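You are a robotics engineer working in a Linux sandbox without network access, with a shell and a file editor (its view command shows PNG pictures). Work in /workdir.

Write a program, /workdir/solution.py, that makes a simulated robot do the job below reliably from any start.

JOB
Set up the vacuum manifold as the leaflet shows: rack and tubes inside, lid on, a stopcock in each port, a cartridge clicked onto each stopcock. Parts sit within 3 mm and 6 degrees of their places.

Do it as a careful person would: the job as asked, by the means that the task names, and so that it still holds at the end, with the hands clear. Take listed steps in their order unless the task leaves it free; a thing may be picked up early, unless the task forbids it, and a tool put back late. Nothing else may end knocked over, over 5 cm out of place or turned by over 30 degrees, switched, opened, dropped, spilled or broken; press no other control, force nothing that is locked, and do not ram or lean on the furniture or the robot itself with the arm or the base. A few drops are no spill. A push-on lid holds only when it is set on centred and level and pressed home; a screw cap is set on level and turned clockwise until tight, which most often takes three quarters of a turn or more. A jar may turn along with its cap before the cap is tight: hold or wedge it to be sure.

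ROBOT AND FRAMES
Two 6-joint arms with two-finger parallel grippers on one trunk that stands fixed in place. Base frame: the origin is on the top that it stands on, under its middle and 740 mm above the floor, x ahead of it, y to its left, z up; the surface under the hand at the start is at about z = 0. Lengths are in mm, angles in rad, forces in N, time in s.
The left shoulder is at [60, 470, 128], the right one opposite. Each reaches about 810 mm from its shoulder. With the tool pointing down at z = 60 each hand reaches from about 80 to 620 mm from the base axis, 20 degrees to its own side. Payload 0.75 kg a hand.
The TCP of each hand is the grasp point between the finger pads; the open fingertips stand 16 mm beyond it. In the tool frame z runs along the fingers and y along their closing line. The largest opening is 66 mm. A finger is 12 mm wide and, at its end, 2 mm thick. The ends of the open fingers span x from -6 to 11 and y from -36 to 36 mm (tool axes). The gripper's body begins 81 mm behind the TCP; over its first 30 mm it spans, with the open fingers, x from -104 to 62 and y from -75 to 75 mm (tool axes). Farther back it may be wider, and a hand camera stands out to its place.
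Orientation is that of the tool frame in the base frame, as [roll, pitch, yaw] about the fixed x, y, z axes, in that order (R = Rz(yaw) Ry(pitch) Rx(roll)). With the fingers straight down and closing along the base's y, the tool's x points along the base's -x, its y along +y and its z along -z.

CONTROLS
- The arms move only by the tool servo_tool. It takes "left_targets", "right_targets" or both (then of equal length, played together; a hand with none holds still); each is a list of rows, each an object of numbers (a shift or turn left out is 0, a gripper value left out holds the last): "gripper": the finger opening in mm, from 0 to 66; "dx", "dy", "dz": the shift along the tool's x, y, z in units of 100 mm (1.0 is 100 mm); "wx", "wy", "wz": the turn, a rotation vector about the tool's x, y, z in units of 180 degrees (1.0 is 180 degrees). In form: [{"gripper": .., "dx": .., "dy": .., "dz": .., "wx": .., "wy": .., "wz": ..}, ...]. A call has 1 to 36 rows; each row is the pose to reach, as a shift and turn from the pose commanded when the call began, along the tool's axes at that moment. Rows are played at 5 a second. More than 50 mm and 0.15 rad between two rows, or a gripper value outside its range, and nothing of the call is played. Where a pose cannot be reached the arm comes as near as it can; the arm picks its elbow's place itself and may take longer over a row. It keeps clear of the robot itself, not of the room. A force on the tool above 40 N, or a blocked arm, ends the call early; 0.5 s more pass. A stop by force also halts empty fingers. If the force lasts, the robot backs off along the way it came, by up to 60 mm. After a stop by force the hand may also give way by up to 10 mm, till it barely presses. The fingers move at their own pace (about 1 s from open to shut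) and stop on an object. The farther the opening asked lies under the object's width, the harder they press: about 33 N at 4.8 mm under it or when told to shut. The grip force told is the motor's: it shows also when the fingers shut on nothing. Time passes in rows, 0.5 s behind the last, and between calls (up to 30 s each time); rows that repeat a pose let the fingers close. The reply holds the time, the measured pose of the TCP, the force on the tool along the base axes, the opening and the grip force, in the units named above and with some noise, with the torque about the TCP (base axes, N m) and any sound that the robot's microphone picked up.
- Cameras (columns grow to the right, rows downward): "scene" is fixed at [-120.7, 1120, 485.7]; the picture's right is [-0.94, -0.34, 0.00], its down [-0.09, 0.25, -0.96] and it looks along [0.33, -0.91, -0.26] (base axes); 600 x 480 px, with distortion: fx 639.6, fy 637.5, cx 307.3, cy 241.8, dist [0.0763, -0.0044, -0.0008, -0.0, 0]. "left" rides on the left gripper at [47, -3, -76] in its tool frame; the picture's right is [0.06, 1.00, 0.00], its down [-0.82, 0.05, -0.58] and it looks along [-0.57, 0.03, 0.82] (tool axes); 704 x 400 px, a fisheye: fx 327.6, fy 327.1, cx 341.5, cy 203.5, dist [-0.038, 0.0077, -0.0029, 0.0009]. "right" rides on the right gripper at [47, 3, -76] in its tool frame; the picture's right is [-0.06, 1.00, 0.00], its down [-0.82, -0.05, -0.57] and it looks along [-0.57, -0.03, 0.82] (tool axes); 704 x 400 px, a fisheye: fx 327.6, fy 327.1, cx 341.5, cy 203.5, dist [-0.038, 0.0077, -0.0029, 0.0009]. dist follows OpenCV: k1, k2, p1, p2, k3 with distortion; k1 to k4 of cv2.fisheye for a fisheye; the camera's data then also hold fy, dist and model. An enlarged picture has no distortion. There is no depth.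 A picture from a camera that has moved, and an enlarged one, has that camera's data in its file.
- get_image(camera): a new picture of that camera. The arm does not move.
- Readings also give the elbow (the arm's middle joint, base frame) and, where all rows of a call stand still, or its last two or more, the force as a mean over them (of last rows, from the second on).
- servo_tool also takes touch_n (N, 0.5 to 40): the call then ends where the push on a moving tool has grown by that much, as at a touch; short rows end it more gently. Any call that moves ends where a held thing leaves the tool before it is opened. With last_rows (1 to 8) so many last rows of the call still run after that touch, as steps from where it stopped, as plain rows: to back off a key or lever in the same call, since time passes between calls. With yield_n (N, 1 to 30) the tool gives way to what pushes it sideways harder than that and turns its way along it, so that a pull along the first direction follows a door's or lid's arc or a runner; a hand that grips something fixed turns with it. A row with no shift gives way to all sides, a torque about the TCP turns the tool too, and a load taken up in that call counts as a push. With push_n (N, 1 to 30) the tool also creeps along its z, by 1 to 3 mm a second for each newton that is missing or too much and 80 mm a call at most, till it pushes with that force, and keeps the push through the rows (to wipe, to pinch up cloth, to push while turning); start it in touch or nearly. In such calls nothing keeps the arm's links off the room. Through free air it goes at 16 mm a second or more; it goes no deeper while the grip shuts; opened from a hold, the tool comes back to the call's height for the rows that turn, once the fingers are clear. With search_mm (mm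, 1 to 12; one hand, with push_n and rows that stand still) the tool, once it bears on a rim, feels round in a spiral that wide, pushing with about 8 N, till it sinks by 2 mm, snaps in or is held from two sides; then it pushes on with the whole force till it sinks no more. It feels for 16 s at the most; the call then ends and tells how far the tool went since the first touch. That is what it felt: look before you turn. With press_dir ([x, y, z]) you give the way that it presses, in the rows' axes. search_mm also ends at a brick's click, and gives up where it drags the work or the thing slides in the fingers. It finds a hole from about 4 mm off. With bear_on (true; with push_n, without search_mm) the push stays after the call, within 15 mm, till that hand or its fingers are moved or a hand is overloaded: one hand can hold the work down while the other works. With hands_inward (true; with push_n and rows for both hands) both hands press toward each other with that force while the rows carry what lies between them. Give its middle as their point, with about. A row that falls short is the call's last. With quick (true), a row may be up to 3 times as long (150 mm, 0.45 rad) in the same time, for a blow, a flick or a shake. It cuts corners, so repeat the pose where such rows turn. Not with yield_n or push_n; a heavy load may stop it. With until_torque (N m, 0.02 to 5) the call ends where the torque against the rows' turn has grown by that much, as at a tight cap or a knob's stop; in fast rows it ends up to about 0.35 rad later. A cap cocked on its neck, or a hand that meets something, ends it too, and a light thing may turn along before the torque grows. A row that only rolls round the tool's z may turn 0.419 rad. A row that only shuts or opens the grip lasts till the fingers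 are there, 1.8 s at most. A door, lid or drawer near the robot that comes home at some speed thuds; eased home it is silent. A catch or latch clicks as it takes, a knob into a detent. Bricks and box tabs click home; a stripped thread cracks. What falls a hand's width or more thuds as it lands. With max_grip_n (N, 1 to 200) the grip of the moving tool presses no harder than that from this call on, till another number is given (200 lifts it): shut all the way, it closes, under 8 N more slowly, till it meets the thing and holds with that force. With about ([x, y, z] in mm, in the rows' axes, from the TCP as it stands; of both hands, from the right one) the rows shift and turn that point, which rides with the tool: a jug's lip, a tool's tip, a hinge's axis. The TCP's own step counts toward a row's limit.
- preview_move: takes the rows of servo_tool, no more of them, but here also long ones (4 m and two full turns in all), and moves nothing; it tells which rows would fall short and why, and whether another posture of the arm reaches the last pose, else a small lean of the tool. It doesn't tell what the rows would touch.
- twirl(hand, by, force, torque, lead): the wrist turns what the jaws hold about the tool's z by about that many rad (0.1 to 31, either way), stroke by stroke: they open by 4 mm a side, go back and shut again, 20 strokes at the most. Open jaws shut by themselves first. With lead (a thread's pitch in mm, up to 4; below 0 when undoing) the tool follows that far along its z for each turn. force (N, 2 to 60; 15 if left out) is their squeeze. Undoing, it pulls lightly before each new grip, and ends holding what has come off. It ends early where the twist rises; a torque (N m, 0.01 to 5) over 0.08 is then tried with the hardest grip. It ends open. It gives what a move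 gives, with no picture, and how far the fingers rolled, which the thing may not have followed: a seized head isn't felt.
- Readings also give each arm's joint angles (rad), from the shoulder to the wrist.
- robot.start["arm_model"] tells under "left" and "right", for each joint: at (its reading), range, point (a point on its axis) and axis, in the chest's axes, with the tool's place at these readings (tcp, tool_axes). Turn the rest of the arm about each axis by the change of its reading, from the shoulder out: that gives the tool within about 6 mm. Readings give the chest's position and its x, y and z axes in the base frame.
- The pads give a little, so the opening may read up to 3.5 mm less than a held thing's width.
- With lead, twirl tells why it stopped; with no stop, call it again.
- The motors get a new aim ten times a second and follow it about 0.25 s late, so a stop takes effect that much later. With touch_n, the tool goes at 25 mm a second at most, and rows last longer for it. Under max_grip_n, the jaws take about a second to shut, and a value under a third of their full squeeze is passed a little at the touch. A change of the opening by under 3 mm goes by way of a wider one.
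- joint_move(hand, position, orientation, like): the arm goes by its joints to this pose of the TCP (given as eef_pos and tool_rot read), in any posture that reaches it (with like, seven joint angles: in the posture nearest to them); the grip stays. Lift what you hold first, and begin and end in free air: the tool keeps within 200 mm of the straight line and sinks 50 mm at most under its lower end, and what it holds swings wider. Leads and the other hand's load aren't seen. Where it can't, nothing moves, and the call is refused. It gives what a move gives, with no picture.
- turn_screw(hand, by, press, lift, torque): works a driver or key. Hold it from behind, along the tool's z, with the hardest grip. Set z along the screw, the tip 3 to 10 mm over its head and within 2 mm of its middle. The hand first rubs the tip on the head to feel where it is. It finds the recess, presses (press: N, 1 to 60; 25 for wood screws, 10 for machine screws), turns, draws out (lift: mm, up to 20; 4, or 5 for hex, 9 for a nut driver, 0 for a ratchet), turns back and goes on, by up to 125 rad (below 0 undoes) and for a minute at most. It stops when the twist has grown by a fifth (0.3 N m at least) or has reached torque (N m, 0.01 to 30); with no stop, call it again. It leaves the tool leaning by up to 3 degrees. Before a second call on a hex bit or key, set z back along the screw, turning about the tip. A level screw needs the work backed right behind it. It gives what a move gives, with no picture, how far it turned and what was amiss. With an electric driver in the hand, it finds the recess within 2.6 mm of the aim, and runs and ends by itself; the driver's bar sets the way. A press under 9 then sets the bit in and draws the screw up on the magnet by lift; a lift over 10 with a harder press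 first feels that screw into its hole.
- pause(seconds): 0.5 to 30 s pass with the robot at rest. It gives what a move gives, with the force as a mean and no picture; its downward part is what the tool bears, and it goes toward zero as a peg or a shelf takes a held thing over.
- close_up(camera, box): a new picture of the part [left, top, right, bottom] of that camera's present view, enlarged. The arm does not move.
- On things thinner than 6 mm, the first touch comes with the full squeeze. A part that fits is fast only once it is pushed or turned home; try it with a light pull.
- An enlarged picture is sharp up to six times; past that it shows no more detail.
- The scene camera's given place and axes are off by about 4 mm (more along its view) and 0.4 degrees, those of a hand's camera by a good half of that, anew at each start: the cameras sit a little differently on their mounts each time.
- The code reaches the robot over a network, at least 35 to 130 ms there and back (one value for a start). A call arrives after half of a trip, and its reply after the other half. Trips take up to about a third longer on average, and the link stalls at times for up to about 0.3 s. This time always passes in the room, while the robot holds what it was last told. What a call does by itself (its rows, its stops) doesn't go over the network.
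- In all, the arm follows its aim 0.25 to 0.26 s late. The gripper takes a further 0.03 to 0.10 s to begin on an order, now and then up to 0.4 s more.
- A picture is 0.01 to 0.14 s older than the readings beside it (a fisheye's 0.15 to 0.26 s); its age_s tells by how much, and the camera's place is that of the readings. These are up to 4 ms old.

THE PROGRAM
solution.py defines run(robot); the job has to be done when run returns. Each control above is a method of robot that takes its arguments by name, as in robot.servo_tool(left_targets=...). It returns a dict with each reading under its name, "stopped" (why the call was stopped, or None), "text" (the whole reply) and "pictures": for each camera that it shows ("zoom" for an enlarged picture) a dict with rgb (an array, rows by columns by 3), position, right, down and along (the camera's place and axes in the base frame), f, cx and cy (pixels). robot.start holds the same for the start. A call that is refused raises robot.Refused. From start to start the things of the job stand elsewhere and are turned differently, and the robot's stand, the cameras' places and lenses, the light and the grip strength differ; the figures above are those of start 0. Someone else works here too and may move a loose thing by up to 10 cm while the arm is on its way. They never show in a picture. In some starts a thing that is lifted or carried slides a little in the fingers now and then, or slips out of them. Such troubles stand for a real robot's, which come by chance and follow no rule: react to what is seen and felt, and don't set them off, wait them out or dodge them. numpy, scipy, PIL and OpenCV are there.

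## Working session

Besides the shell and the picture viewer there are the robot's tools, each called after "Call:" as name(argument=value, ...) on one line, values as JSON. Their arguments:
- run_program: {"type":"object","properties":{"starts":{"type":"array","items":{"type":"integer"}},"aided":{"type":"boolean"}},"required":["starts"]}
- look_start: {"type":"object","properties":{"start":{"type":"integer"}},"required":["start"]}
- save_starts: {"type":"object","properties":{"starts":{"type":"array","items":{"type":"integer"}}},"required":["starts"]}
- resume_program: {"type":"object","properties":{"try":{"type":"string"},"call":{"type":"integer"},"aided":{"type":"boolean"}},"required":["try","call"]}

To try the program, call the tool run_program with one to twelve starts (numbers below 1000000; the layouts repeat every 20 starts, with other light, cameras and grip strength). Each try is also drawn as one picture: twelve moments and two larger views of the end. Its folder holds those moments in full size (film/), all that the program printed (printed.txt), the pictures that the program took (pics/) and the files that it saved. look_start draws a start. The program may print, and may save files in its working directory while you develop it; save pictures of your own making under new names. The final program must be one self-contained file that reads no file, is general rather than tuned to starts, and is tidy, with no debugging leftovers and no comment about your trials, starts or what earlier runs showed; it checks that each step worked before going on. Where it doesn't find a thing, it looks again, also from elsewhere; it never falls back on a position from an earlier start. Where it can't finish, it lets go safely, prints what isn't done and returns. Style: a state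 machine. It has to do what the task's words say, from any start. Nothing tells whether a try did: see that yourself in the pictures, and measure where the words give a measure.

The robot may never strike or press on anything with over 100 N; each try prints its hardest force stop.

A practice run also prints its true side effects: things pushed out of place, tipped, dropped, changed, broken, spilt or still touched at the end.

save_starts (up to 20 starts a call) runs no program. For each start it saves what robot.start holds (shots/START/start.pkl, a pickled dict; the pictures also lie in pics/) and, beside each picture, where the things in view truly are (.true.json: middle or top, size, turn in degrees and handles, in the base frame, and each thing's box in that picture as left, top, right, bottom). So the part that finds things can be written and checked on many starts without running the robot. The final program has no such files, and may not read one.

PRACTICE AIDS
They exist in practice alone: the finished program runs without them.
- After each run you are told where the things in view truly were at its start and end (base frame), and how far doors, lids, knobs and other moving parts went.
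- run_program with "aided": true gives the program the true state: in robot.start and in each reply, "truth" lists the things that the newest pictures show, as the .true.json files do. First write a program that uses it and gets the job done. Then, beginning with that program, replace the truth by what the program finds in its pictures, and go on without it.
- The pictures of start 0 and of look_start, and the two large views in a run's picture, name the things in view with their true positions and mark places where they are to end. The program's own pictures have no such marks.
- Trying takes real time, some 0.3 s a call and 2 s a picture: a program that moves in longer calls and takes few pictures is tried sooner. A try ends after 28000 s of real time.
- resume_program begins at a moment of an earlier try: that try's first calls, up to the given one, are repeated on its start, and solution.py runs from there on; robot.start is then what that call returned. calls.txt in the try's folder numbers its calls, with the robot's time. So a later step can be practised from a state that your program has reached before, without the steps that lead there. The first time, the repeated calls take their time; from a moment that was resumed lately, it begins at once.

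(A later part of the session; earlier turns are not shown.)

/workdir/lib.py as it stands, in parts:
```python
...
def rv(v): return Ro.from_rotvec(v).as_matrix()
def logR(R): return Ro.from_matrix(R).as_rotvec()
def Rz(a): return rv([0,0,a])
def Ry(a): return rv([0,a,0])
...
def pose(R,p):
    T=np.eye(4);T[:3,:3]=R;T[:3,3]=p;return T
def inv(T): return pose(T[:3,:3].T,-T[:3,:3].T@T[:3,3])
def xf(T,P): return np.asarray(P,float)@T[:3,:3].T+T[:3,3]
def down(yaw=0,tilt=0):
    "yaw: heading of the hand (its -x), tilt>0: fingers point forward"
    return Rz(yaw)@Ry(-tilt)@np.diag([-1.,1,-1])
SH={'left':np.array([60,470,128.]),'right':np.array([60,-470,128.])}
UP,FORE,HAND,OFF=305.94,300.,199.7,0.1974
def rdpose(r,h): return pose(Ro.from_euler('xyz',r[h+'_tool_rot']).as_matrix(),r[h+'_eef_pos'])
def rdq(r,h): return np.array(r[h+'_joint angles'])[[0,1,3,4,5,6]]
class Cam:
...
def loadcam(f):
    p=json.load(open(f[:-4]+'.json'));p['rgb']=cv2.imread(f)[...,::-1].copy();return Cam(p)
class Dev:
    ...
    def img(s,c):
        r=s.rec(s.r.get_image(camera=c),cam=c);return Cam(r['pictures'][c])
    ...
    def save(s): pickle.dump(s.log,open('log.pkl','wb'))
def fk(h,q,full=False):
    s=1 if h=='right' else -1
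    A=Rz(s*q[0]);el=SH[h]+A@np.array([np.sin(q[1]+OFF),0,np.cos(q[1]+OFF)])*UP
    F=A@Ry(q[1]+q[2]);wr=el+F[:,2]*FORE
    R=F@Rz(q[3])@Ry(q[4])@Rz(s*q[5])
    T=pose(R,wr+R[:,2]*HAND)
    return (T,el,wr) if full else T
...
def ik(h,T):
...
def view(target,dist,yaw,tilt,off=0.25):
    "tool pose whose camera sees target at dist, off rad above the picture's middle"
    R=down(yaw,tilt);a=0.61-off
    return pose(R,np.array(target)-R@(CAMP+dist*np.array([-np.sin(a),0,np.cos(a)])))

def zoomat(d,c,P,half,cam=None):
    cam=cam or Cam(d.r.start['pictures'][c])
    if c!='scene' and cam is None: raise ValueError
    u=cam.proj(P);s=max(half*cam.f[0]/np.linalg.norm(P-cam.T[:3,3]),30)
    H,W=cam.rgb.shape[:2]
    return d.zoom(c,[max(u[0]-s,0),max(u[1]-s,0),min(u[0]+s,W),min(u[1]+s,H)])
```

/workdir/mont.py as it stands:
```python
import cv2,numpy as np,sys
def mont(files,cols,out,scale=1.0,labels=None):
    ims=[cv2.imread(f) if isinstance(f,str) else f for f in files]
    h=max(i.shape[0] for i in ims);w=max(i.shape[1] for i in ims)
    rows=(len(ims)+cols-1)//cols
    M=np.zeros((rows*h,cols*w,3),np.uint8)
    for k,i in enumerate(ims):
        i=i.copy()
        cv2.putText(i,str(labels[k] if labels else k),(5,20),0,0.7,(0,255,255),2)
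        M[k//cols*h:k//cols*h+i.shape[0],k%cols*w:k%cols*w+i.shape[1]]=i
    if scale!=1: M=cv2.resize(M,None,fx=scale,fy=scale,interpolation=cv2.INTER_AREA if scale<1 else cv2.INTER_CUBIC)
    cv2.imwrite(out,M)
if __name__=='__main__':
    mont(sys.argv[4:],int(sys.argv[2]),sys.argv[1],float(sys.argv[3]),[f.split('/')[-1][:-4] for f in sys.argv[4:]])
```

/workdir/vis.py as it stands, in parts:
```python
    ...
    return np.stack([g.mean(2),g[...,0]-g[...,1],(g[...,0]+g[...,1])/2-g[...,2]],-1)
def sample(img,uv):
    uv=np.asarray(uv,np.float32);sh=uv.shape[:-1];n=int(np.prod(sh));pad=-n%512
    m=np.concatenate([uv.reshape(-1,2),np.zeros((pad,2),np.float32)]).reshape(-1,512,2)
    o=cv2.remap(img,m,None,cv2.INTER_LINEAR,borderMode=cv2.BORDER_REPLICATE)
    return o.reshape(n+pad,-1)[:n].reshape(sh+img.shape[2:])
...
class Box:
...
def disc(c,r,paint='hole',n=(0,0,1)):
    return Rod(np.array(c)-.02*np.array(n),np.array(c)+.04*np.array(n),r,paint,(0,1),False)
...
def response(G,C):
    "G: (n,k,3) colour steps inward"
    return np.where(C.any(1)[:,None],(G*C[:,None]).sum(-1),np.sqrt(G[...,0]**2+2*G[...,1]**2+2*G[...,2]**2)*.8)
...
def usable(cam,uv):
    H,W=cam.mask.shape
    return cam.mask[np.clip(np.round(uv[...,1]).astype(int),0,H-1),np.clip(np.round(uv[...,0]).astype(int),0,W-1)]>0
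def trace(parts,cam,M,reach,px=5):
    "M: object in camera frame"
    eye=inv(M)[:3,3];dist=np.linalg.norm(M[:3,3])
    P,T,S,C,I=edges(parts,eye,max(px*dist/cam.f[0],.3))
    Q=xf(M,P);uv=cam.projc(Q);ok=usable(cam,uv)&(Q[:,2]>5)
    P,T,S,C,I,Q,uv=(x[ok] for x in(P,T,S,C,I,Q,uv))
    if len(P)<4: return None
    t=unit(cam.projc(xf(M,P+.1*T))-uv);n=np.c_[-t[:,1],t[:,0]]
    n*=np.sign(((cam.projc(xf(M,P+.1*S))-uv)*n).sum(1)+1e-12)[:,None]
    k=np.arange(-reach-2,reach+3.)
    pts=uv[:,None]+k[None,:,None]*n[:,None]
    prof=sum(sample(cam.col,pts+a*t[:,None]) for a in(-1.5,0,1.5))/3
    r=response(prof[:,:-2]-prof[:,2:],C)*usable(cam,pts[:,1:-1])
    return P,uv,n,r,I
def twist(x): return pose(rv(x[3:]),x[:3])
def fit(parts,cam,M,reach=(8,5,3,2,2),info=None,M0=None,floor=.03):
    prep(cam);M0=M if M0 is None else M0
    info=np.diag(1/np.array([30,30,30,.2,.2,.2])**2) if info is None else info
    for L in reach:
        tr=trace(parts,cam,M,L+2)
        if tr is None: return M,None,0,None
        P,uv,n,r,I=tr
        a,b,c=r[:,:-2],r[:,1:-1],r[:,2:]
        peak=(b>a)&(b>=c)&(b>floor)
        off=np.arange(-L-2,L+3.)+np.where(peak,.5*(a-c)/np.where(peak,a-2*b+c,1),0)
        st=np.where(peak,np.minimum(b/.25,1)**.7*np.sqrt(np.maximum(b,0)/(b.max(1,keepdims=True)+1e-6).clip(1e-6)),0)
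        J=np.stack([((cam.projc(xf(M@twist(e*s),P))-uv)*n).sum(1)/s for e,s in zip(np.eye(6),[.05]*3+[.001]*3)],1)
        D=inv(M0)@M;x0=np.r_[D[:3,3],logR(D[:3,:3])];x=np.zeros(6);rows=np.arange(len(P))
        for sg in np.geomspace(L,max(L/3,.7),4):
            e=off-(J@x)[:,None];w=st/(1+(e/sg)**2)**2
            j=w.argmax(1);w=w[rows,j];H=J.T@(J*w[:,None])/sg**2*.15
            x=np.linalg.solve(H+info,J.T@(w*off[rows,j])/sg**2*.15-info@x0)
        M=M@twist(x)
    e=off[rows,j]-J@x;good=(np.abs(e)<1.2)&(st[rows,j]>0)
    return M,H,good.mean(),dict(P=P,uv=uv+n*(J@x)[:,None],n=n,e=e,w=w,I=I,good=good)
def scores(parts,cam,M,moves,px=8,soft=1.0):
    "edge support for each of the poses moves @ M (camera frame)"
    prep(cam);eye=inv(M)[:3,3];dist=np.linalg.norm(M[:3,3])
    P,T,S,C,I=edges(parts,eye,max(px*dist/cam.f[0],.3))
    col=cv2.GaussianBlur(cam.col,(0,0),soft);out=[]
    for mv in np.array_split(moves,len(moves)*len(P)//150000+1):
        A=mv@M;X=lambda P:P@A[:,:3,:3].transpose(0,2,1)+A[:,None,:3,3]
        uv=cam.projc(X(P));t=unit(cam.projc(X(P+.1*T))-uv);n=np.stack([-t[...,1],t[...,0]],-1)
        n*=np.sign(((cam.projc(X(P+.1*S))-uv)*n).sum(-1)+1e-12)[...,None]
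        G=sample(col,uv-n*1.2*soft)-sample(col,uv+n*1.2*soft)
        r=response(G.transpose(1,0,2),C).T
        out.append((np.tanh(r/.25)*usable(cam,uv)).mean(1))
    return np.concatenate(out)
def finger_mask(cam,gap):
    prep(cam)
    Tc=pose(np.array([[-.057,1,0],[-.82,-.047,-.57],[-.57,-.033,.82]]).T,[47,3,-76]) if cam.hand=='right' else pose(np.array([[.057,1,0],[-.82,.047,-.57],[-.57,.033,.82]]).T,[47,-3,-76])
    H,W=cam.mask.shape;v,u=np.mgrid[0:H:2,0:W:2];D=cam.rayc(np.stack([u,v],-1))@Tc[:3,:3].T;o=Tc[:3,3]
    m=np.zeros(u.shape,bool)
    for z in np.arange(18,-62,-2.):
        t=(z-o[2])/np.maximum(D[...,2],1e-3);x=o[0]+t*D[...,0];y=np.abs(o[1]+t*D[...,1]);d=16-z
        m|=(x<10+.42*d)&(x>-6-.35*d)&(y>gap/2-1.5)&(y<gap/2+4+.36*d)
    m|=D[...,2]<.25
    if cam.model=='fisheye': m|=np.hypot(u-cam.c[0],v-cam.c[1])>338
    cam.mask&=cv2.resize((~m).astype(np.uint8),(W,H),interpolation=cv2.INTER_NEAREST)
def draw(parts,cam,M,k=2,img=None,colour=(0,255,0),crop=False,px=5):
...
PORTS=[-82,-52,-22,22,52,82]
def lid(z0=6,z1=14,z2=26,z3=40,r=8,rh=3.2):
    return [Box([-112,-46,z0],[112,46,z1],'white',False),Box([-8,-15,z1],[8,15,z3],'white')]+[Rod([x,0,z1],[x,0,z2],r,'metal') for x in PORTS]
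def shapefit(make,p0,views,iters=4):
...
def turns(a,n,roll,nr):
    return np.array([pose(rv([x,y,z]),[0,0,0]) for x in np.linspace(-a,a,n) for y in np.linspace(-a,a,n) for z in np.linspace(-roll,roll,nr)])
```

View /workdir/v/a.png

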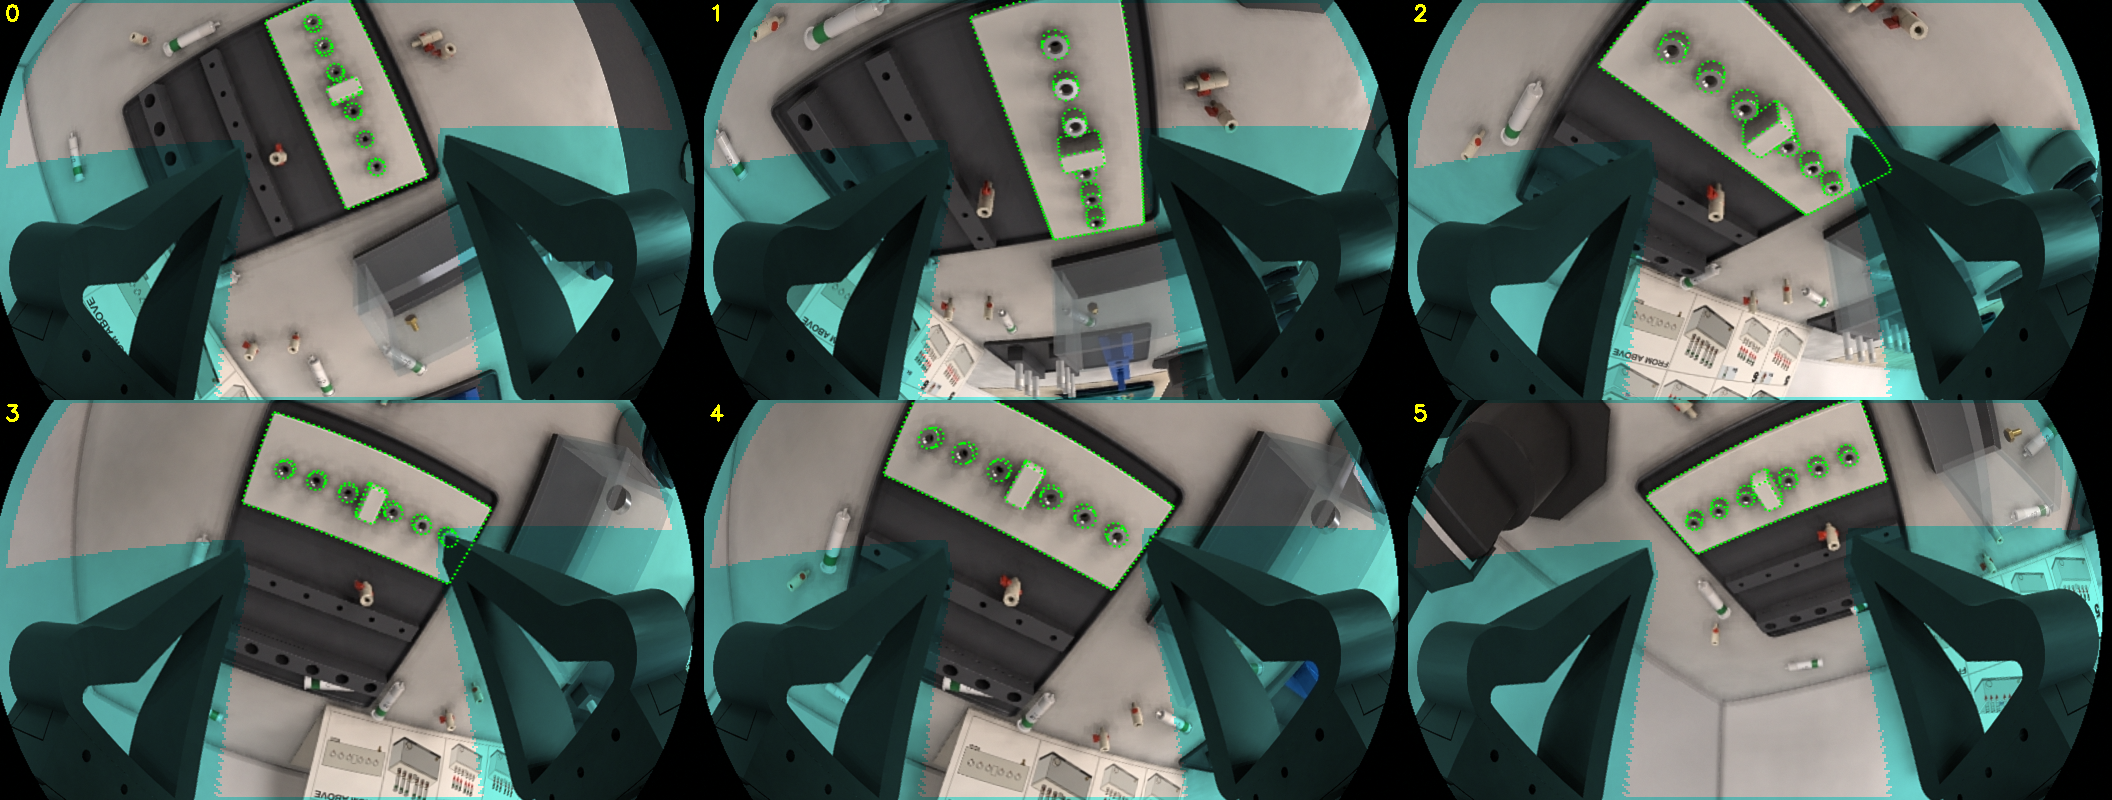

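```bash
cd /workdir; python3 - <<'E'
s=open('vis.py').read()
a=s.index("PAINT=");b=s.index("def sample")
s=s[:a]+'''PAINT={'white':(0,0,0),'metal':(-.5,0,0),'dark':(-.8,0,0),'blue':(-.5,-.2,-.45),'green':(-.6,-.4,.1),'red':(-.5,.65,.37),'cream':(0,.05,.18),'brass':(-.3,.15,.5),'glass':(0,0,0),'hole':(-1,0,0)}
def colours(rgb,blur=0.8,white=None):
    g=cv2.GaussianBlur(rgb.astype(np.float32),(0,0),blur)
    if white is None:
        p=g[::4,::4].reshape(-1,3);p=p[(p.min(1)>50)&(p.max(1)<250)&(p.max(1)<1.35*p.min(1))]
        white=np.median(p/p.mean(1,keepdims=True),0) if len(p)>200 else np.ones(3)
    g/=white.astype(np.float32)
    return np.stack([g.mean(2),g[...,0]-g[...,1],(g[...,0]+g[...,1])/2-g[...,2]],-1)
'''+s[b:]
s=s.replace("r=response(prof[:,:-2]-prof[:,2:],C)*usable(cam,pts[:,1:-1])","r=response(prof[:,:-2]-prof[:,2:],C)*usable(cam,pts[:,1:-1])/(prof[...,0].mean(1,keepdims=True)+15)")
s=s.replace("""        G=sample(col,uv-n*1.2*soft)-sample(col,uv+n*1.2*soft)
""","""        a,b=sample(col,uv-n*1.2*soft),sample(col,uv+n*1.2*soft);G=(a-b)/((a+b)[...,:1]/2+15)
""")
s=s.replace("np.minimum(b/.25,1)**.7","np.clip(b/.25,0,1)**.7")
s=s.replace("m|=(x<10+.42*d)&(x>-6-.35*d)&(y>gap/2-1.5)&(y<gap/2+4+.36*d)","m|=(x<min(9+.36*d,33))&(x>-6-.35*d)&(y>gap/2-1.5)&(y<gap/2+4+min(.38*d,22))")
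s=s.replace("def lid(z0=6,z1=14,z2=26,z3=40,r=8,rh=3.2)","def lid(z0=8,z1=17,z2=29,z3=40,r=8,rh=3.2)")
open('vis.py','w').write(s)
E
cat > an2.py <<'E'
from vis import *
from mont import mont
import glob
L=lid();T=pose(Rz(-np.pi/2),[245,-280,4]);data={}
mv=turns(.13,21,.08,3);allv=[]
for st in (2,13,10,1,22,33):
  log=[d for d in pickle.load(open(f'runs/005_start{st}/log.pkl','rb')) if d.get('cam')=='right'];views=[]
  for f,lg in zip(sorted(glob.glob(f'runs/005_start{st}/pics/0*_right.png'))[1:],log):
    c=loadcam(f);c.hand='right';finger_mask(c,66);M=inv(c.T)@T
    s=scores(L,c,M,mv,soft=3,px=14);M=mv[s.argmax()]@M
    M,H,q,d=fit(L,c,M,(10,8,5,3,2,2))
    if q>.55: views.append(dict(M=M,H=H,q=q,lg=lg,camT=c.T,f=f));allv.append([c,M])
  data[st]=views;print(st,len(views))
pickle.dump(data,open('calib1.pkl','wb'))
p,sd=shapefit(lid,[8,17,29,40,8],allv[::3],5);print(p,sd)
cv2.imwrite('v/a.png',draw(lid(*p),*allv[2],1.5))
E
time python3 an2.py
cat > an3.py <<'E'
from vis import *
data=pickle.load(open('calib1.pkl','rb'));T=pose(Rz(-np.pi/2),[245,-280,4])
for st in (2,13):
  for v in data[st]:
    lg=v['lg'];tool=rdpose(lg,'right');true=T@inv(v['M'])@inv(v['camT'])@tool
    sd=np.sqrt(np.diag(np.linalg.inv(v['H'])))
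    print(st,rdq(lg,'right'),'dp',true[:3,3]-tool[:3,3],'rot(tool)',np.degrees(logR(tool[:3,:3].T@true[:3,:3])),np.degrees(sd[3:]).max().round(2))
E
python3 an3.py
```

```text
2 22
13 22
10 21
1 22
22 22
33 20
[ 9.79 16.49 29.54 39.71  7.97] [0.19 0.1  0.09 0.17 0.02]
real	1m39.940s
user	1m32.333s
sys	0m4.971s
Traceback (most recent call last):
  File "/workdir/an3.py", line 5, in <module>
    lg=v['lg'];tool=rdpose(lg,'right');true=T@inv(v['M'])@inv(v['camT'])@tool
                    ~~~~~~^^^^^^^^^^^^
  File "/workdir/lib.py", line 20, in rdpose
    def rdpose(r,h): return pose(Ro.from_euler('xyz',r[h+'_tool_rot']).as_matrix(),r[h+'_eef_pos'])
                                                     ~^^^^^^^^^^^^^^^
KeyError: 'right_tool_rot'
```

```bash
cd /workdir; python3 -c "
from vis import *
for s in (0,1,2,13,17):
  d=pickle.load(open(f'shots/{s}/start.pkl','rb'))
  for h in SH:
    c=Cam(d['pictures'][h]);M=inv(rdpose(d,h))@c.T;print(s,h,M[:3,3],np.round(logR(M[:3,:3]),4).tolist(),c.f,c.c,c.k)
"
cat > an3.py <<'E'
from vis import *
from scipy.optimize import least_squares
data=pickle.load(open('calib1.pkl','rb'));T=pose(Rz(-np.pi/2),[245,-280,4])
d=pickle.load(open(f'shots/2/start.pkl','rb'));MT=inv(rdpose(d,'right'))@Cam(d['pictures']['right']).T
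for st in (2,13):
  for v in data[st]:
    tool=v['camT']@inv(MT);true=T@inv(v['M'])@inv(MT)
    sd=np.sqrt(np.diag(np.linalg.inv(v['H'])))
    print(st,ik('right',tool),'dp',true[:3,3]-tool[:3,3],'rot(tool)',np.degrees(logR(tool[:3,:3].T@true[:3,:3])),np.degrees(sd[3:]).max().round(2),'dq',np.degrees(ik('right',true)-ik('right',tool)))
E
python3 an3.py
```

```text
0 left [ 47.03  -3.02 -75.62] [-0.4911, -0.4623, 1.4585] [327.6 327.1] [341.5 203.5] [-0.04  0.01 -0.    0.  ]
0 right [ 47.5    2.43 -75.29] [-0.4709, -0.4975, 1.5735] [327.6 327.1] [341.5 203.5] [-0.04  0.01 -0.    0.  ]
1 left [ 47.04  -2.65 -75.8 ] [-0.4905, -0.4627, 1.4612] [327.6 327.1] [341.5 203.5] [-0.04  0.01 -0.    0.  ]
1 right [ 46.65   3.33 -74.69] [-0.4691, -0.499, 1.574] [327.6 327.1] [341.5 203.5] [-0.04  0.01 -0.    0.  ]
2 left [ 47.28  -2.84 -75.71] [-0.49, -0.4628, 1.4605] [327.6 327.1] [341.5 203.5] [-0.04  0.01 -0.    0.  ]
2 right [ 47.85   2.78 -74.77] [-0.4686, -0.4986, 1.5741] [327.6 327.1] [341.5 203.5] [-0.04  0.01 -0.    0.  ]
13 left [ 47.01  -2.52 -75.55] [-0.4897, -0.462, 1.4614] [327.6 327.1] [341.5 203.5] [-0.04  0.01 -0.    0.  ]
13 right [ 46.75   3.64 -74.95] [-0.4687, -0.4981, 1.575] [327.6 327.1] [341.5 203.5] [-0.04  0.01 -0.    0.  ]
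17 left [ 46.62  -2.74 -75.86] [-0.4892, -0.4623, 1.4591] [327.6 327.1] [341.5 203.5] [-0.04  0.01 -0.    0.  ]
17 right [ 46.6    2.23 -75.17] [-0.4693, -0.4982, 1.5744] [327.6 327.1] [341.5 203.5] [-0.04  0.01 -0.    0.  ]
2 [ 0.96  0.12  1.35 -0.13  2.05 -0.32] dp [-3.84 -0.18  4.17] rot(tool) [0.96 0.03 1.14] 1.38 dq [ 0.92 -0.55 -0.06 -0.7   0.47  1.58]
2 [ 0.36 -0.52  2.31  0.18  1.25 -1.08] dp [-0.1  -3.91  3.2 ] rot(tool) [0.06 0.14 0.32] 0.74 dq [-0.91 -0.45 -0.35 -0.12  0.95 -0.4 ]
2 [ 0.67 -0.71  2.48  0.07  1.09 -0.24] dp [-2.96 -3.67  1.72] rot(tool) [ 0.74 -0.68  0.17] 0.52 dq [ 0.41 -1.84  0.68 -0.8   0.3   1.  ]
2 [ 0.75 -0.35  1.9   0.01  1.67  0.29] dp [-2.39 -2.23  3.47] rot(tool) [ 0.1  -0.56  0.58] 1.14 dq [ 0.2  -0.93  0.09 -0.24  0.33  0.76]
2 [ 0.86 -0.24  1.96  0.01  1.49  0.27] dp [-2.14 -2.14  3.99] rot(tool) [ 0.27 -0.52  0.55] 0.83 dq [ 0.33 -0.96  0.12 -0.39  0.41  0.92]
2 [ 1.39 -0.35  1.94 -0.27  1.65  1.81] dp [-5.61  1.47  1.17] rot(tool) [-0.8  -1.36  0.73] 0.65 dq [ 2.46 -0.18  0.19 -1.28  0.26  2.97]
2 [ 1.04  0.01  1.79 -0.15  1.66 -0.47] dp [-0.1  -1.8   4.25] rot(tool) [0.56 0.12 0.76] 0.99 dq [ 0.18 -0.56 -0.12 -0.51  0.56  0.77]
2 [ 0.41 -0.16  1.73  0.25  1.83  0.87] dp [-2.59 -0.72  4.06] rot(tool) [-0.38 -0.58  0.57] 1.18 dq [ 0.17 -0.91  0.02 -0.11  0.15  0.91]
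2 [ 1.41 -0.51  2.19 -0.33  1.5   1.66] dp [-4.68  0.7   1.53] rot(tool) [-0.67 -1.24  0.59] 0.45 dq [ 2.52 -0.4   0.25 -1.18  0.46  3.  ]
2 [ 1.4  -0.54  2.23 -0.34  1.46  1.54] dp [-4.43  0.44  1.8 ] rot(tool) [-0.58 -1.23  0.52] 0.43 dq [ 2.48 -0.52  0.27 -1.18  0.51  2.89]
2 [0.45 0.14 1.5  0.28 1.71 2.09] dp [3.31 3.19 2.8 ] rot(tool) [-0.09 -0.61  0.52] 0.61 dq [ 0.48  0.97 -1.91 -0.44  1.    1.16]
2 [0.31 0.22 1.85 0.46 1.52 1.12] dp [1.6  1.03 2.47] rot(tool) [0.77 0.06 0.87] 0.5 dq [ 0.19  0.56 -1.19 -0.2   1.22  1.31]
2 [0.34 0.2  1.85 0.37 1.62 0.83] dp [1.68 0.13 3.4 ] rot(tool) [0.42 0.55 0.67] 0.48 dq [-0.12  0.42 -1.06  0.08  1.31  0.81]
2 [ 0.53 -0.    1.76  0.22  1.54  2.81] dp [4.86 1.89 2.29] rot(tool) [-0.34 -0.71  0.54] 0.51 dq [ 0.16  1.24 -1.96 -0.52  1.24  0.86]
2 [0.82 0.06 1.77 0.07 1.62 2.09] dp [-0.58  3.26  3.43] rot(tool) [-0.84 -0.71  0.63] 0.69 dq [ 0.97 -0.03 -0.75 -0.75  0.36  1.56]
2 [ 0.9  -0.11  1.9  -0.03  1.52  1.5 ] dp [-2.01  1.54  3.39] rot(tool) [-0.45 -0.88  0.64] 0.72 dq [ 0.99 -0.47 -0.18 -0.69  0.19  1.63]
2 [0.4  0.07 1.7  0.33 1.81 0.93] dp [ 1.7  -0.39  3.93] rot(tool) [0.44 0.22 0.89] 0.7 dq [-0.09  0.43 -1.19 -0.06  1.23  1.03]
2 [0.66 0.03 1.92 0.17 1.49 2.53] dp [3.17 2.9  2.83] rot(tool) [-0.32 -0.77  0.35] 0.48 dq [ 0.44  0.86 -1.64 -0.58  1.15  0.94]
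2 [ 0.42 -0.05  1.62  0.26  1.7   2.57] dp [4.84 0.88 2.64] rot(tool) [-0.15 -0.46  0.63] 0.73 dq [ 0.03  1.11 -1.83 -0.35  1.    0.78]
2 [ 1.08 -0.33  1.91 -0.13  1.61  1.36] dp [-4.62 -0.32  3.19] rot(tool) [-0.66 -1.09  0.59] 0.76 dq [ 1.62 -1.01  0.31 -0.88  0.06  2.07]
2 [ 0.41 -0.02  1.74  0.35  1.75  1.35] dp [1.64 0.11 4.08] rot(tool) [-0.01  0.02  0.65] 0.77 dq [-0.1   0.17 -0.99  0.04  0.79  0.85]
2 [0.39 0.01 1.92 0.32 1.52 1.38] dp [2.08 0.9  3.55] rot(tool) [0.35 0.08 0.64] 0.6 dq [-0.    0.4  -1.14  0.    1.05  0.87]
13 [ 0.96  0.12  1.35 -0.13  2.05 -0.32] dp [-3.37 -0.44 -1.66] rot(tool) [-1.15 -1.34 -4.38] 1.29 dq [-0.39 -1.05  1.37  1.59 -1.23 -3.99]
13 [ 0.37 -0.52  2.31  0.17  1.25 -1.07] dp [0.65 9.53 1.19] rot(tool) [-0.71 -1.84 -3.13] 0.8 dq [ 0.57  0.67 -0.43  2.02 -0.55 -3.27]
13 [ 0.68 -0.71  2.49  0.06  1.09 -0.21] dp [-1.51  1.15 -0.75] rot(tool) [-0.97 -1.74 -3.19] 0.52 dq [-1.14 -1.18  1.06  1.95 -1.22 -5.2 ]
13 [ 0.75 -0.34  1.9   0.01  1.67  0.31] dp [ 0.15 -1.29 -1.17] rot(tool) [-2.39 -0.44 -4.01] 1.06 dq [-1.98 -0.83  0.92  2.07 -1.07 -5.81]
13 [ 0.85 -0.24  1.96  0.01  1.48  0.28] dp [ 0.22 -0.54 -0.37] rot(tool) [-2.18 -0.26 -3.6 ] 0.82 dq [-1.56 -0.54  0.6   1.99 -0.77 -5.35]
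13 [ 1.38 -0.34  1.93 -0.27  1.65  1.83] dp [-3.72 -5.2  -2.78] rot(tool) [-0.5   0.8  -3.84] 0.63 dq [ 0.11 -1.53  1.67  0.68 -0.77 -3.65]
13 [ 1.03  0.02  1.79 -0.15  1.66 -0.45] dp [-3.13 -1.14 -1.47] rot(tool) [-1.37 -1.71 -3.9 ] 0.84 dq [-0.78 -0.97  1.11  1.77 -1.11 -4.47]
13 [ 0.41 -0.17  1.74  0.25  1.82  0.88] dp [ 1.67 -1.28 -0.15] rot(tool) [-1.94  1.   -4.18] 1.16 dq [-1.65 -0.29  0.57  1.69 -0.6  -5.38]
13 [ 1.41 -0.49  2.18 -0.33  1.5   1.68] dp [-2.59 -4.69 -3.31] rot(tool) [-0.58  0.8  -3.65] 0.44 dq [-0.21 -1.41  1.43  0.75 -0.73 -3.9 ]
13 [ 1.4  -0.52  2.23 -0.35  1.46  1.58] dp [-3.84 -3.83 -5.27] rot(tool) [-0.74  1.19 -4.94] 0.46 dq [-0.29 -1.28  1.59  1.21 -1.08 -5.26]
13 [0.43 0.14 1.5  0.29 1.71 2.11] dp [13.62 -6.22 -2.59] rot(tool) [ 3.45  2.38 -3.13] 0.83 dq [-3.24  3.3  -2.95  3.02  2.6  -5.76]
13 [0.3  0.22 1.85 0.47 1.51 1.14] dp [ 2.73 -0.91 -0.48] rot(tool) [-0.78  2.03 -3.32] 0.59 dq [-1.23  0.58 -0.01  1.64  0.22 -4.67]
13 [0.33 0.2  1.85 0.38 1.6  0.85] dp [ 2.92 -0.37  0.82] rot(tool) [-1.66  1.58 -3.66] 0.51 dq [-1.28  0.3  -0.07  1.65  0.12 -4.73]
13 [ 0.52 -0.01  1.76  0.22  1.53  2.83] dp [-0.49 -1.53  0.65] rot(tool) [ 1.93  0.17 -3.61] 0.53 dq [-1.21  0.09  0.11  1.68  0.59 -4.87]
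13 [0.81 0.06 1.76 0.07 1.61 2.11] dp [-1.66 -2.58  0.78] rot(tool) [ 0.37  1.32 -3.8 ] 0.66 dq [-0.82 -0.79  0.85  1.1  -0.31 -4.55]
13 [ 0.89 -0.1   1.9  -0.03  1.51  1.52] dp [-0.7  -2.99 -0.42] rot(tool) [-0.74  1.39 -3.62] 0.71 dq [-1.16 -0.89  0.97  1.28 -0.7  -4.84]
13 [0.38 0.05 1.72 0.34 1.8  0.94] dp [ 3.19 -0.49  0.35] rot(tool) [-1.47  1.54 -4.01] 0.7 dq [-1.33  0.37 -0.11  1.6  -0.   -4.87]
13 [0.65 0.02 1.92 0.18 1.49 2.55] dp [-1.46 -1.24  1.52] rot(tool) [ 1.37  0.76 -3.76] 0.48 dq [-0.9  -0.31  0.3   1.3   0.37 -4.71]
13 [ 0.41 -0.06  1.64  0.27  1.69  2.59] dp [ 0.29 -1.5   0.58] rot(tool) [ 1.47  0.91 -3.86] 0.74 dq [-1.22 -0.02  0.23  1.58  0.19 -4.89]
13 [ 1.08 -0.32  1.9  -0.13  1.61  1.39] dp [-2.34 -4.55 -1.02] rot(tool) [-1.37  0.97 -3.81] 0.77 dq [-0.98 -1.71  1.53  1.2  -1.07 -4.76]
13 [ 0.4  -0.03  1.75  0.36  1.74  1.37] dp [ 1.65 -1.69  0.9 ] rot(tool) [-1.02  1.82 -4.  ] 0.78 dq [-1.46 -0.22  0.46  1.57 -0.24 -5.11]
13 [0.38 0.01 1.93 0.33 1.51 1.4 ] dp [ 1.77 -2.14  1.63] rot(tool) [-0.94  2.11 -3.56] 0.6 dq [-1.68 -0.26  0.39  1.76 -0.06 -5.23]
```

```bash
cd /workdir; cat >> lib.py <<'E'
MOUNT={'left':pose(rv([-.4900,-.4625,1.4600]),[47,-2.8,-75.7]),'right':pose(rv([-.4692,-.4982,1.5744]),[47,2.8,-75.3])}
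def chain(h,q):
    "joint points (6,3), axes (6,3), tool pose"
    s=1 if h=='right' else -1
    A=Rz(s*q[0]);el=SH[h]+A@np.array([np.sin(q[1]+OFF),0,np.cos(q[1]+OFF)])*UP
    F=A@Ry(q[1]+q[2]);wr=el+F[:,2]*FORE;G=F@Rz(q[3]);R=G@Ry(q[4])@Rz(s*q[5])
    return np.array([SH[h],SH[h],el,wr,wr,wr]),np.array([[0,0,s],A[:,1],A[:,1],F[:,2],G[:,1],s*R[:,2]]),pose(R,wr+R[:,2]*HAND)
def jac(h,q):
    O,A,T=chain(h,q);return np.c_[np.cross(A,T[:3,3]-O),A].T
def gravity(h,q):
    O,A,T=chain(h,q);t=np.zeros(6)
    for m,p,n in((.8,O[1]*.35+O[2]*.65,2),(.8,O[2]*.4+O[3]*.6,3),(.9,xf(T,[-8,0,-125]),6)):
        t[:n]+=(np.cross(p-O[:n],[0,0,-9.81*m])*A[:n]).sum(1)/1000
    return t
E
cat > an3.py <<'E'
from vis import *
from scipy.optimize import least_squares
data=pickle.load(open('calib1.pkl','rb'));T=pose(Rz(-np.pi/2),[245,-280,4]);h='right';MT=MOUNT[h]
S=list(data)
for st in S:
  for v in data[st]:
    v['q']=ik(h,v['camT']@inv(MT));v['L']=np.linalg.cholesky(v['H']).T;v['g']=gravity(h,v['q'])
    c=ik(h,v['lg']['cmd'][h]);v['qc']=c
def err(v,p,sh):
    q=v['q']+p[:6]/57.3+sh[:6]/57.3*v['g']+sh[6:12]/57.3*np.tanh(v['g']/.03)
    M=inv(fk(h,q)@MT@twist(np.r_[p[6:9],p[9:12]/57.3]))@T@twist([p[12],p[13],0,0,0,p[14]/57.3])
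    D=inv(v['M'])@M;return np.r_[D[:3,3],logR(D[:3,:3])]
for mode in (0,1):
  def res(x):
    o=[]
    for i,st in enumerate(S):
        p=x[12+15*i:27+15*i]
        o+=[v['L']@err(v,p,x[:12]*mode) for v in data[st]]+[p/np.r_[[3]*6,[2]*3,[.3]*3,.5,.5,.5]]
    return np.concatenate(o+[x[:12]/2])
  from scipy.sparse import lil_matrix
  n=len(res(np.zeros(12+15*len(S))));sp=lil_matrix((n,12+15*len(S)));sp[:,:12]=1;k=0
  for i,st in enumerate(S): m=6*len(data[st])+15;sp[k:k+m,12+15*i:27+15*i]=1;k+=m
  r=least_squares(res,np.zeros(12+15*len(S)),loss='soft_l1',jac_sparsity=sp,max_nfev=15,x_scale='jac')
  print('mode',mode,r.cost,r.x[:12]*mode)
  for i,st in enumerate(S):
    p=r.x[12+15*i:27+15*i];E=np.array([err(v,p,r.x[:12]*mode) for v in data[st]])
    print(st,p,'med',np.median(abs(E),0)*[1,1,1,57,57,57],'90%',np.percentile(abs(E),90,0)*[1,1,1,57,57,57])
E
time python3 an3.py
```

```text
mode 0 655.5686688402582 [-0.  0.  0.  0.  0.  0.  0.  0.  0.  0.  0.  0.]
2 [ 0.04 -0.32 -0.05 -0.38  0.1   0.38 -0.47 -1.02 -3.54 -0.03  0.08  0.41  0.17 -0.16 -0.09] med [0.18 0.25 0.3  0.7  0.17 0.05] 90% [0.42 0.5  0.72 1.   0.38 0.11]
13 [-1.01 -0.69  0.5   1.7  -0.24 -3.75 -1.34  0.83  1.78 -0.29  0.53 -0.26 -0.07  0.03 -0.5 ] med [0.16 0.21 0.48 0.61 0.14 0.08] 90% [0.63 1.13 1.22 0.99 0.38 0.22]
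10 [ 0.02 -0.05 -0.22  0.11 -0.24  0.51 -0.41  1.66  0.51 -0.27  0.04  0.33 -0.37  0.49 -0.06] med [0.15 0.21 0.36 0.53 0.19 0.05] 90% [0.96 0.94 0.97 1.16 0.36 0.17]
1 [ 0.22 -0.45  0.42  0.05 -1.06  0.98 -0.24  1.37 -4.79 -0.23 -0.04  0.24 -1.01  1.77  0.18] med [0.14 0.32 0.4  0.57 0.16 0.05] 90% [0.45 0.51 0.8  1.07 0.3  0.12]
22 [ 0.23 -0.35 -0.02 -0.33  0.09 -0.02 -1.49  0.92 -3.53 -0.05 -0.06  0.11  0.26  0.36  0.23] med [0.15 0.29 0.42 0.64 0.16 0.07] 90% [0.56 0.5  0.79 0.98 0.35 0.21]
33 [-0.79 -0.76  0.37  1.76 -0.25 -3.41  0.97  2.09 -1.3   0.04  0.17 -0.38 -1.12 -0.49 -0.45] med [0.32 0.37 0.34 0.87 0.2  0.1 ] 90% [2.94 0.99 2.2  2.24 1.05 0.42]
mode 1 664.1974355988393 [ 0.    0.    0.    0.03 -0.61  0.08  0.   -0.13  0.05 -0.02  0.03 -0.08]
2 [-0.    0.04 -0.11 -0.36  0.07  0.36 -0.27 -0.56 -4.28 -0.02  0.08  0.34  0.47 -0.35 -0.06] med [0.15 0.19 0.28 0.51 0.14 0.06] 90% [0.46 0.52 0.57 0.9  0.23 0.13]
13 [-0.79 -0.35  0.48  1.69 -0.4  -3.62 -0.64  0.98  0.74 -0.38  0.36 -0.11 -0.94 -0.39 -0.63] med [0.24 0.15 0.34 0.35 0.27 0.06] 90% [0.67 0.87 0.97 0.78 0.49 0.24]
10 [-0.01  0.22 -0.25  0.14 -0.31  0.45 -0.15  1.78 -0.02 -0.31  0.03  0.23 -0.27  0.31  0.03] med [0.14 0.26 0.46 0.45 0.12 0.05] 90% [1.24 0.91 1.01 1.12 0.31 0.22]
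1 [ 0.14 -0.08  0.13  0.1  -0.88  0.91 -0.14  0.95 -4.62 -0.28 -0.03  0.17 -0.91  1.54  0.25] med [0.17 0.21 0.25 0.54 0.11 0.07] 90% [0.39 0.43 0.71 0.84 0.19 0.13]
22 [ 0.18 -0.06 -0.12 -0.28  0.08 -0.04 -1.28  1.06 -3.83 -0.07 -0.08  0.06  0.32  0.24  0.22] med [0.17 0.25 0.33 0.52 0.1  0.09] 90% [0.77 0.51 0.75 0.95 0.29 0.26]
33 [-0.84 -0.58  0.39  1.66 -0.29 -3.38  1.03  1.49 -1.99 -0.03  0.17 -0.48 -0.57 -0.3  -0.47] med [0.28 0.51 0.24 0.7  0.31 0.14] 90% [3.77 1.1  1.98 2.14 0.89 0.44]
real	0m48.734s
user	0m48.749s
sys	0m0.149s
```

```bash
cd /workdir; cat > an4.py <<'E'
from vis import *
from mont import mont
R='runs/006_start13/pics/'
def rack(zb=4,zt0=60,zt1=64,xt=96,yt=20,tx=7,ty=11,rh=9,zm=30,yw=15,xw=95):
    return [Box([-99,-33,0],[99,33,zb],'blue'),Box([-xt,-yt,zt0],[xt,yt,zt1],'blue'),Box([-tx,-ty,zt1],[tx,ty,96],'blue'),Box([-xt,-yt,zm-4],[xt,yt,zm],'blue')]+[disc([x,0,zt1],rh,'blue') for x in PORTS]
def grid3(parts,c,M,a=.1):
    mv=turns(a,25,.08,5);s=scores(parts,c,M,mv,soft=4,px=20);return mv[s.argmax()]@M
if __name__=='__main__':
  V=[]
  for f,T in (('005_zoom',pose(Rz(-np.pi/2),[250,270,4])),('009_zoom',pose(Rz(-np.pi/2),[250,270,4]))):
    c=loadcam(R+f+'.png');c.hand='left';finger_mask(c,66);M=grid3(rack(),c,inv(c.T)@T);M=fit(rack(),c,M,(14,10,6,3))[0];V.append([c,M])
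  c=loadcam('runs/003_start4/pics/009_zoom.png');M=grid3(rack(),c,inv(c.T)@pose(Rz(np.radians(-96)),[181,258,4]),.015);M=fit(rack(),c,M,(10,6,3))[0];V.append([c,M])
  p,sd=shapefit(rack,[4,60,64,96,20,7,11,9,30],V,8);print(p,sd)
  mont([draw(rack(*p),c,M,1.5,crop=True,px=6) for c,M in V],3,'v/a.png',.75)
E
python3 an4.py
```

```text
[ 0.25 60.82 61.17 96.12 19.69  6.66 11.1   8.77 27.9 ] [0.28 0.18 0.12 0.13 0.04 0.11 0.13 0.09 0.27]
```

View /workdir/v/a.png

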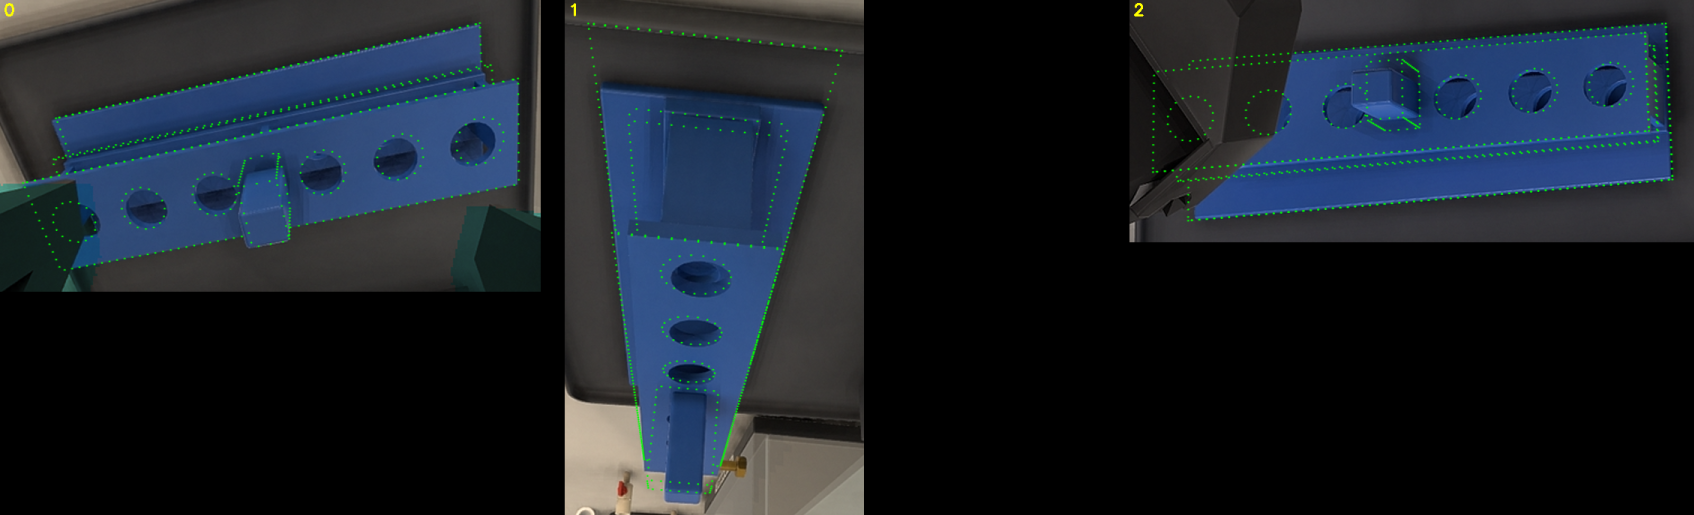

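```bash
cd /workdir; cat > solution.py <<'E'
import sys; sys.path.insert(0,'/workdir')
from lib import *
def run(robot):
    d=Dev(robot)
    t=time.time()
    try: go(d)
    finally: d.save(); print('real',time.time()-t,t)
def look(d,h,P,dist,yaw,tilt,half,off=0.25):
    T=view(P,dist,yaw,tilt,off);print(T[:3,3],ik(h,T))
    d.go(h,T,hold=2);c=d.img(h)
    for k in half: zoomat(d,h,np.array(P,float),k,c)
def go(d):
    # start 1: rack at (155,2) yaw -78, tank at (334,-5) yaw -87
    d.go('left',pose(down(0),[330,400,280]))
    d.go('right',pose(down(0.5),[330,-330,250]))
    for P,k in (([155,2,50],120),([334,-5,60],150),([400,270,50],130),([400,-280,10],150),([560,0,120],260),([0,0,100],250)): zoomat(d,'scene',np.array(P,float),k)
    look(d,'left',[334,-5,60],400,-1.52,0.6,[110],0)
    look(d,'left',[155,2,50],400,-1.36,0.7,[80],0)
    look(d,'left',[155,2,50],330,-1.9,0.4,[120],0)
    look(d,'left',[155,2,50],300,-1.57,0.0,[120],0.2)
    look(d,'left',[334,-5,60],330,-0.9,0.2,[150],0.1)
    look(d,'left',[334,-5,60],280,-1.5,0.0,[150],0.3)
    look(d,'left',[334,-5,60],280,0,0.0,[150],0.4)
    look(d,'left',[364,270,50],250,0,0.2,[110,50],0.2)
    d.go('left',pose(down(-0.5),[330,400,220]))
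    look(d,'left',[364,270,50],260,-2.0,0.5,[110,50],0.0)
    look(d,'right',[321,-284,23],200,0.3,0.2,[30],0.3)
    look(d,'right',[321,-284,23],200,1.3,0.5,[30],0.1)
    look(d,'right',[321,-284,23],150,1.3,-0.2,[30],0.5)
    look(d,'right',[447,-127,19],200,0.8,0.7,[30],0.0)
    look(d,'right',[245,-280,20],200,1.0,0.2,[130,50],0.2)
    look(d,'right',[430,-280,20],260,0.0,0.0,[150],0.3)
    look(d,'right',[430,-280,20],260,1.57,0.5,[150],0.0)
E
```

```text
(no output)
```

Call:
run_program(starts=[1], aided=true)

```text
start 1: the program crashed; ended at 23 s after 32 calls; force stops 0; side effects: none; picture: runs/007_start1/film.png
truly, at the start (base frame, mm): vacuum tank middle [334.0, -5.0, 61.0], turned -87.0 degrees; collection rack middle [155.0, 2.0, 48.0], turned -78.0 degrees; collection tube middle [363.0, 332.0, 49.0], turned -89.0 degrees; collection tube middle [364.0, 270.0, 49.0], turned -89.0 degrees; collection tube middle [365.0, 208.0, 49.0], turned -89.0 degrees; collection tube middle [448.0, 333.0, 49.0], turned -89.0 degrees; collection tube middle [449.0, 271.0, 49.0], turned -89.0 degrees; collection tube middle [450.0, 209.0, 49.0], turned -89.0 degrees; manifold lid middle [245.0, -280.0, 24.0], turned -90.0 degrees; stopcock middle [451.0, 46.0, 19.0], turned -142.0 degrees; stopcock middle [76.0, -149.0, 19.0], turned 59.0 degrees; stopcock middle [447.0, -127.0, 19.0], turned 83.0 degrees; stopcock middle [241.0, -36.0, 19.0], turned 27.0 degrees; stopcock middle [321.0, -284.0, 23.0], turned 68.0 degrees; stopcock middle [485.0, -334.0, 23.0], turned -62.0 degrees; extraction cartridge middle [446.0, 109.0, 9.0], turned -85.0 degrees
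truly, at the end (base frame, mm): vacuum tank middle [334.0, -5.0, 61.0], turned -87.0 degrees; collection rack middle [155.0, 2.0, 48.0], turned -78.0 degrees; collection tube middle [365.0, 208.0, 49.0], turned -89.0 degrees; collection tube middle [448.0, 333.0, 49.0], turned -89.0 degrees; collection tube middle [449.0, 271.0, 49.0], turned -89.0 degrees; collection tube middle [450.0, 209.0, 49.0], turned -89.0 degrees; manifold lid middle [245.0, -280.0, 24.0], turned -90.0 degrees; stopcock middle [451.0, 46.0, 19.0], turned -142.0 degrees; stopcock middle [76.0, -149.0, 19.0], turned 59.0 degrees; stopcock middle [447.0, -127.0, 19.0], turned 83.0 degrees; stopcock middle [241.0, -36.0, 19.0], turned 27.0 degrees; stopcock middle [321.0, -284.0, 23.0], turned 68.0 degrees; stopcock middle [485.0, -334.0, 23.0], turned -62.0 degrees; extraction cartridge middle [446.0, 109.0, 9.0], turned -85.0 degrees; extraction cartridge middle [209.0, -131.0, 9.0], turned 93.0 degrees; extraction cartridge middle [568.0, -396.0, 9.0], turned -113.0 degrees
[319.15 287.17 165.02] [ 0.27 -0.26  2.18 -0.64  1.1  -1.52]
[ 91.9  296.89 125.29] [ 1.47 -1.16  2.81  0.1   0.79  0.15]
[221.78 197.48 173.82] [ 0.82 -0.25  2.08 -0.39  1.15 -1.21]
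[154.94  74.58 249.14] [ 1.34  0.17  1.29  0.    1.69 -0.23]
[238.31 115.59 245.11] [ 1.13 -0.01  1.54  0.05  1.42  0.23]
[331.28  33.32 250.65] None
[322.63  -5.   257.85] None
[281.95 270.   189.76] [ 0.83 -0.28  2.01  0.15  1.28  0.87]
real 63.47935461997986 1797895875.1513984
Traceback (most recent call last):
  File "solution.py", line 6, in run
    try: go(d)
         ~~^^^
  File "solution.py", line 24, in go
    look(d,'left',[364,270,50],250,0,0.2,[110,50],0.2)
    ~~~~^^^^^^^^^^^^^^^^^^^^^^^^^^^^^^^^^^^^^^^^^^^^^^
  File "solution.py", line 11, in look
    for k in half: zoomat(d,h,np.array(P,float),k,c)
                   ~~~~~~^^^^^^^^^^^^^^^^^^^^^^^^^^^
  File "/workdir/lib.py", line 105, in zoomat
    return d.zoom(c,[max(u[0]-s,0),max(u[1]-s,0),min(u[0]+s,W),min(u[1]+s,H)])
           ~~~~~~^^^^^^^^^^^^^^^^^^^^^^^^^^^^^^^^^^^^^^^^^^^^^^^^^^^^^^^^^^^^^
  File "/workdir/lib.py", line 74, in zoom
    r=s.rec(s.r.close_up(camera=c,box=[int(b) for b in box]),cam=c,box=box);return Cam(r['pictures']['zoom'])
            ~~~~~~~~~~~~^^^^^^^^^^^^^^^^^^^^^^^^^^^^^^^^^^^^
Refused: -60 is not a number from 0 to 400
```

```bash
cd /workdir; r=$(ls -d runs/* | tail -1); echo $r; python3 mont.py v/a.png 4 0.7 $(ls $r/pics/*_zoom.png | tail -n +7 | head -12)
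```

```text
runs/007_start1
```

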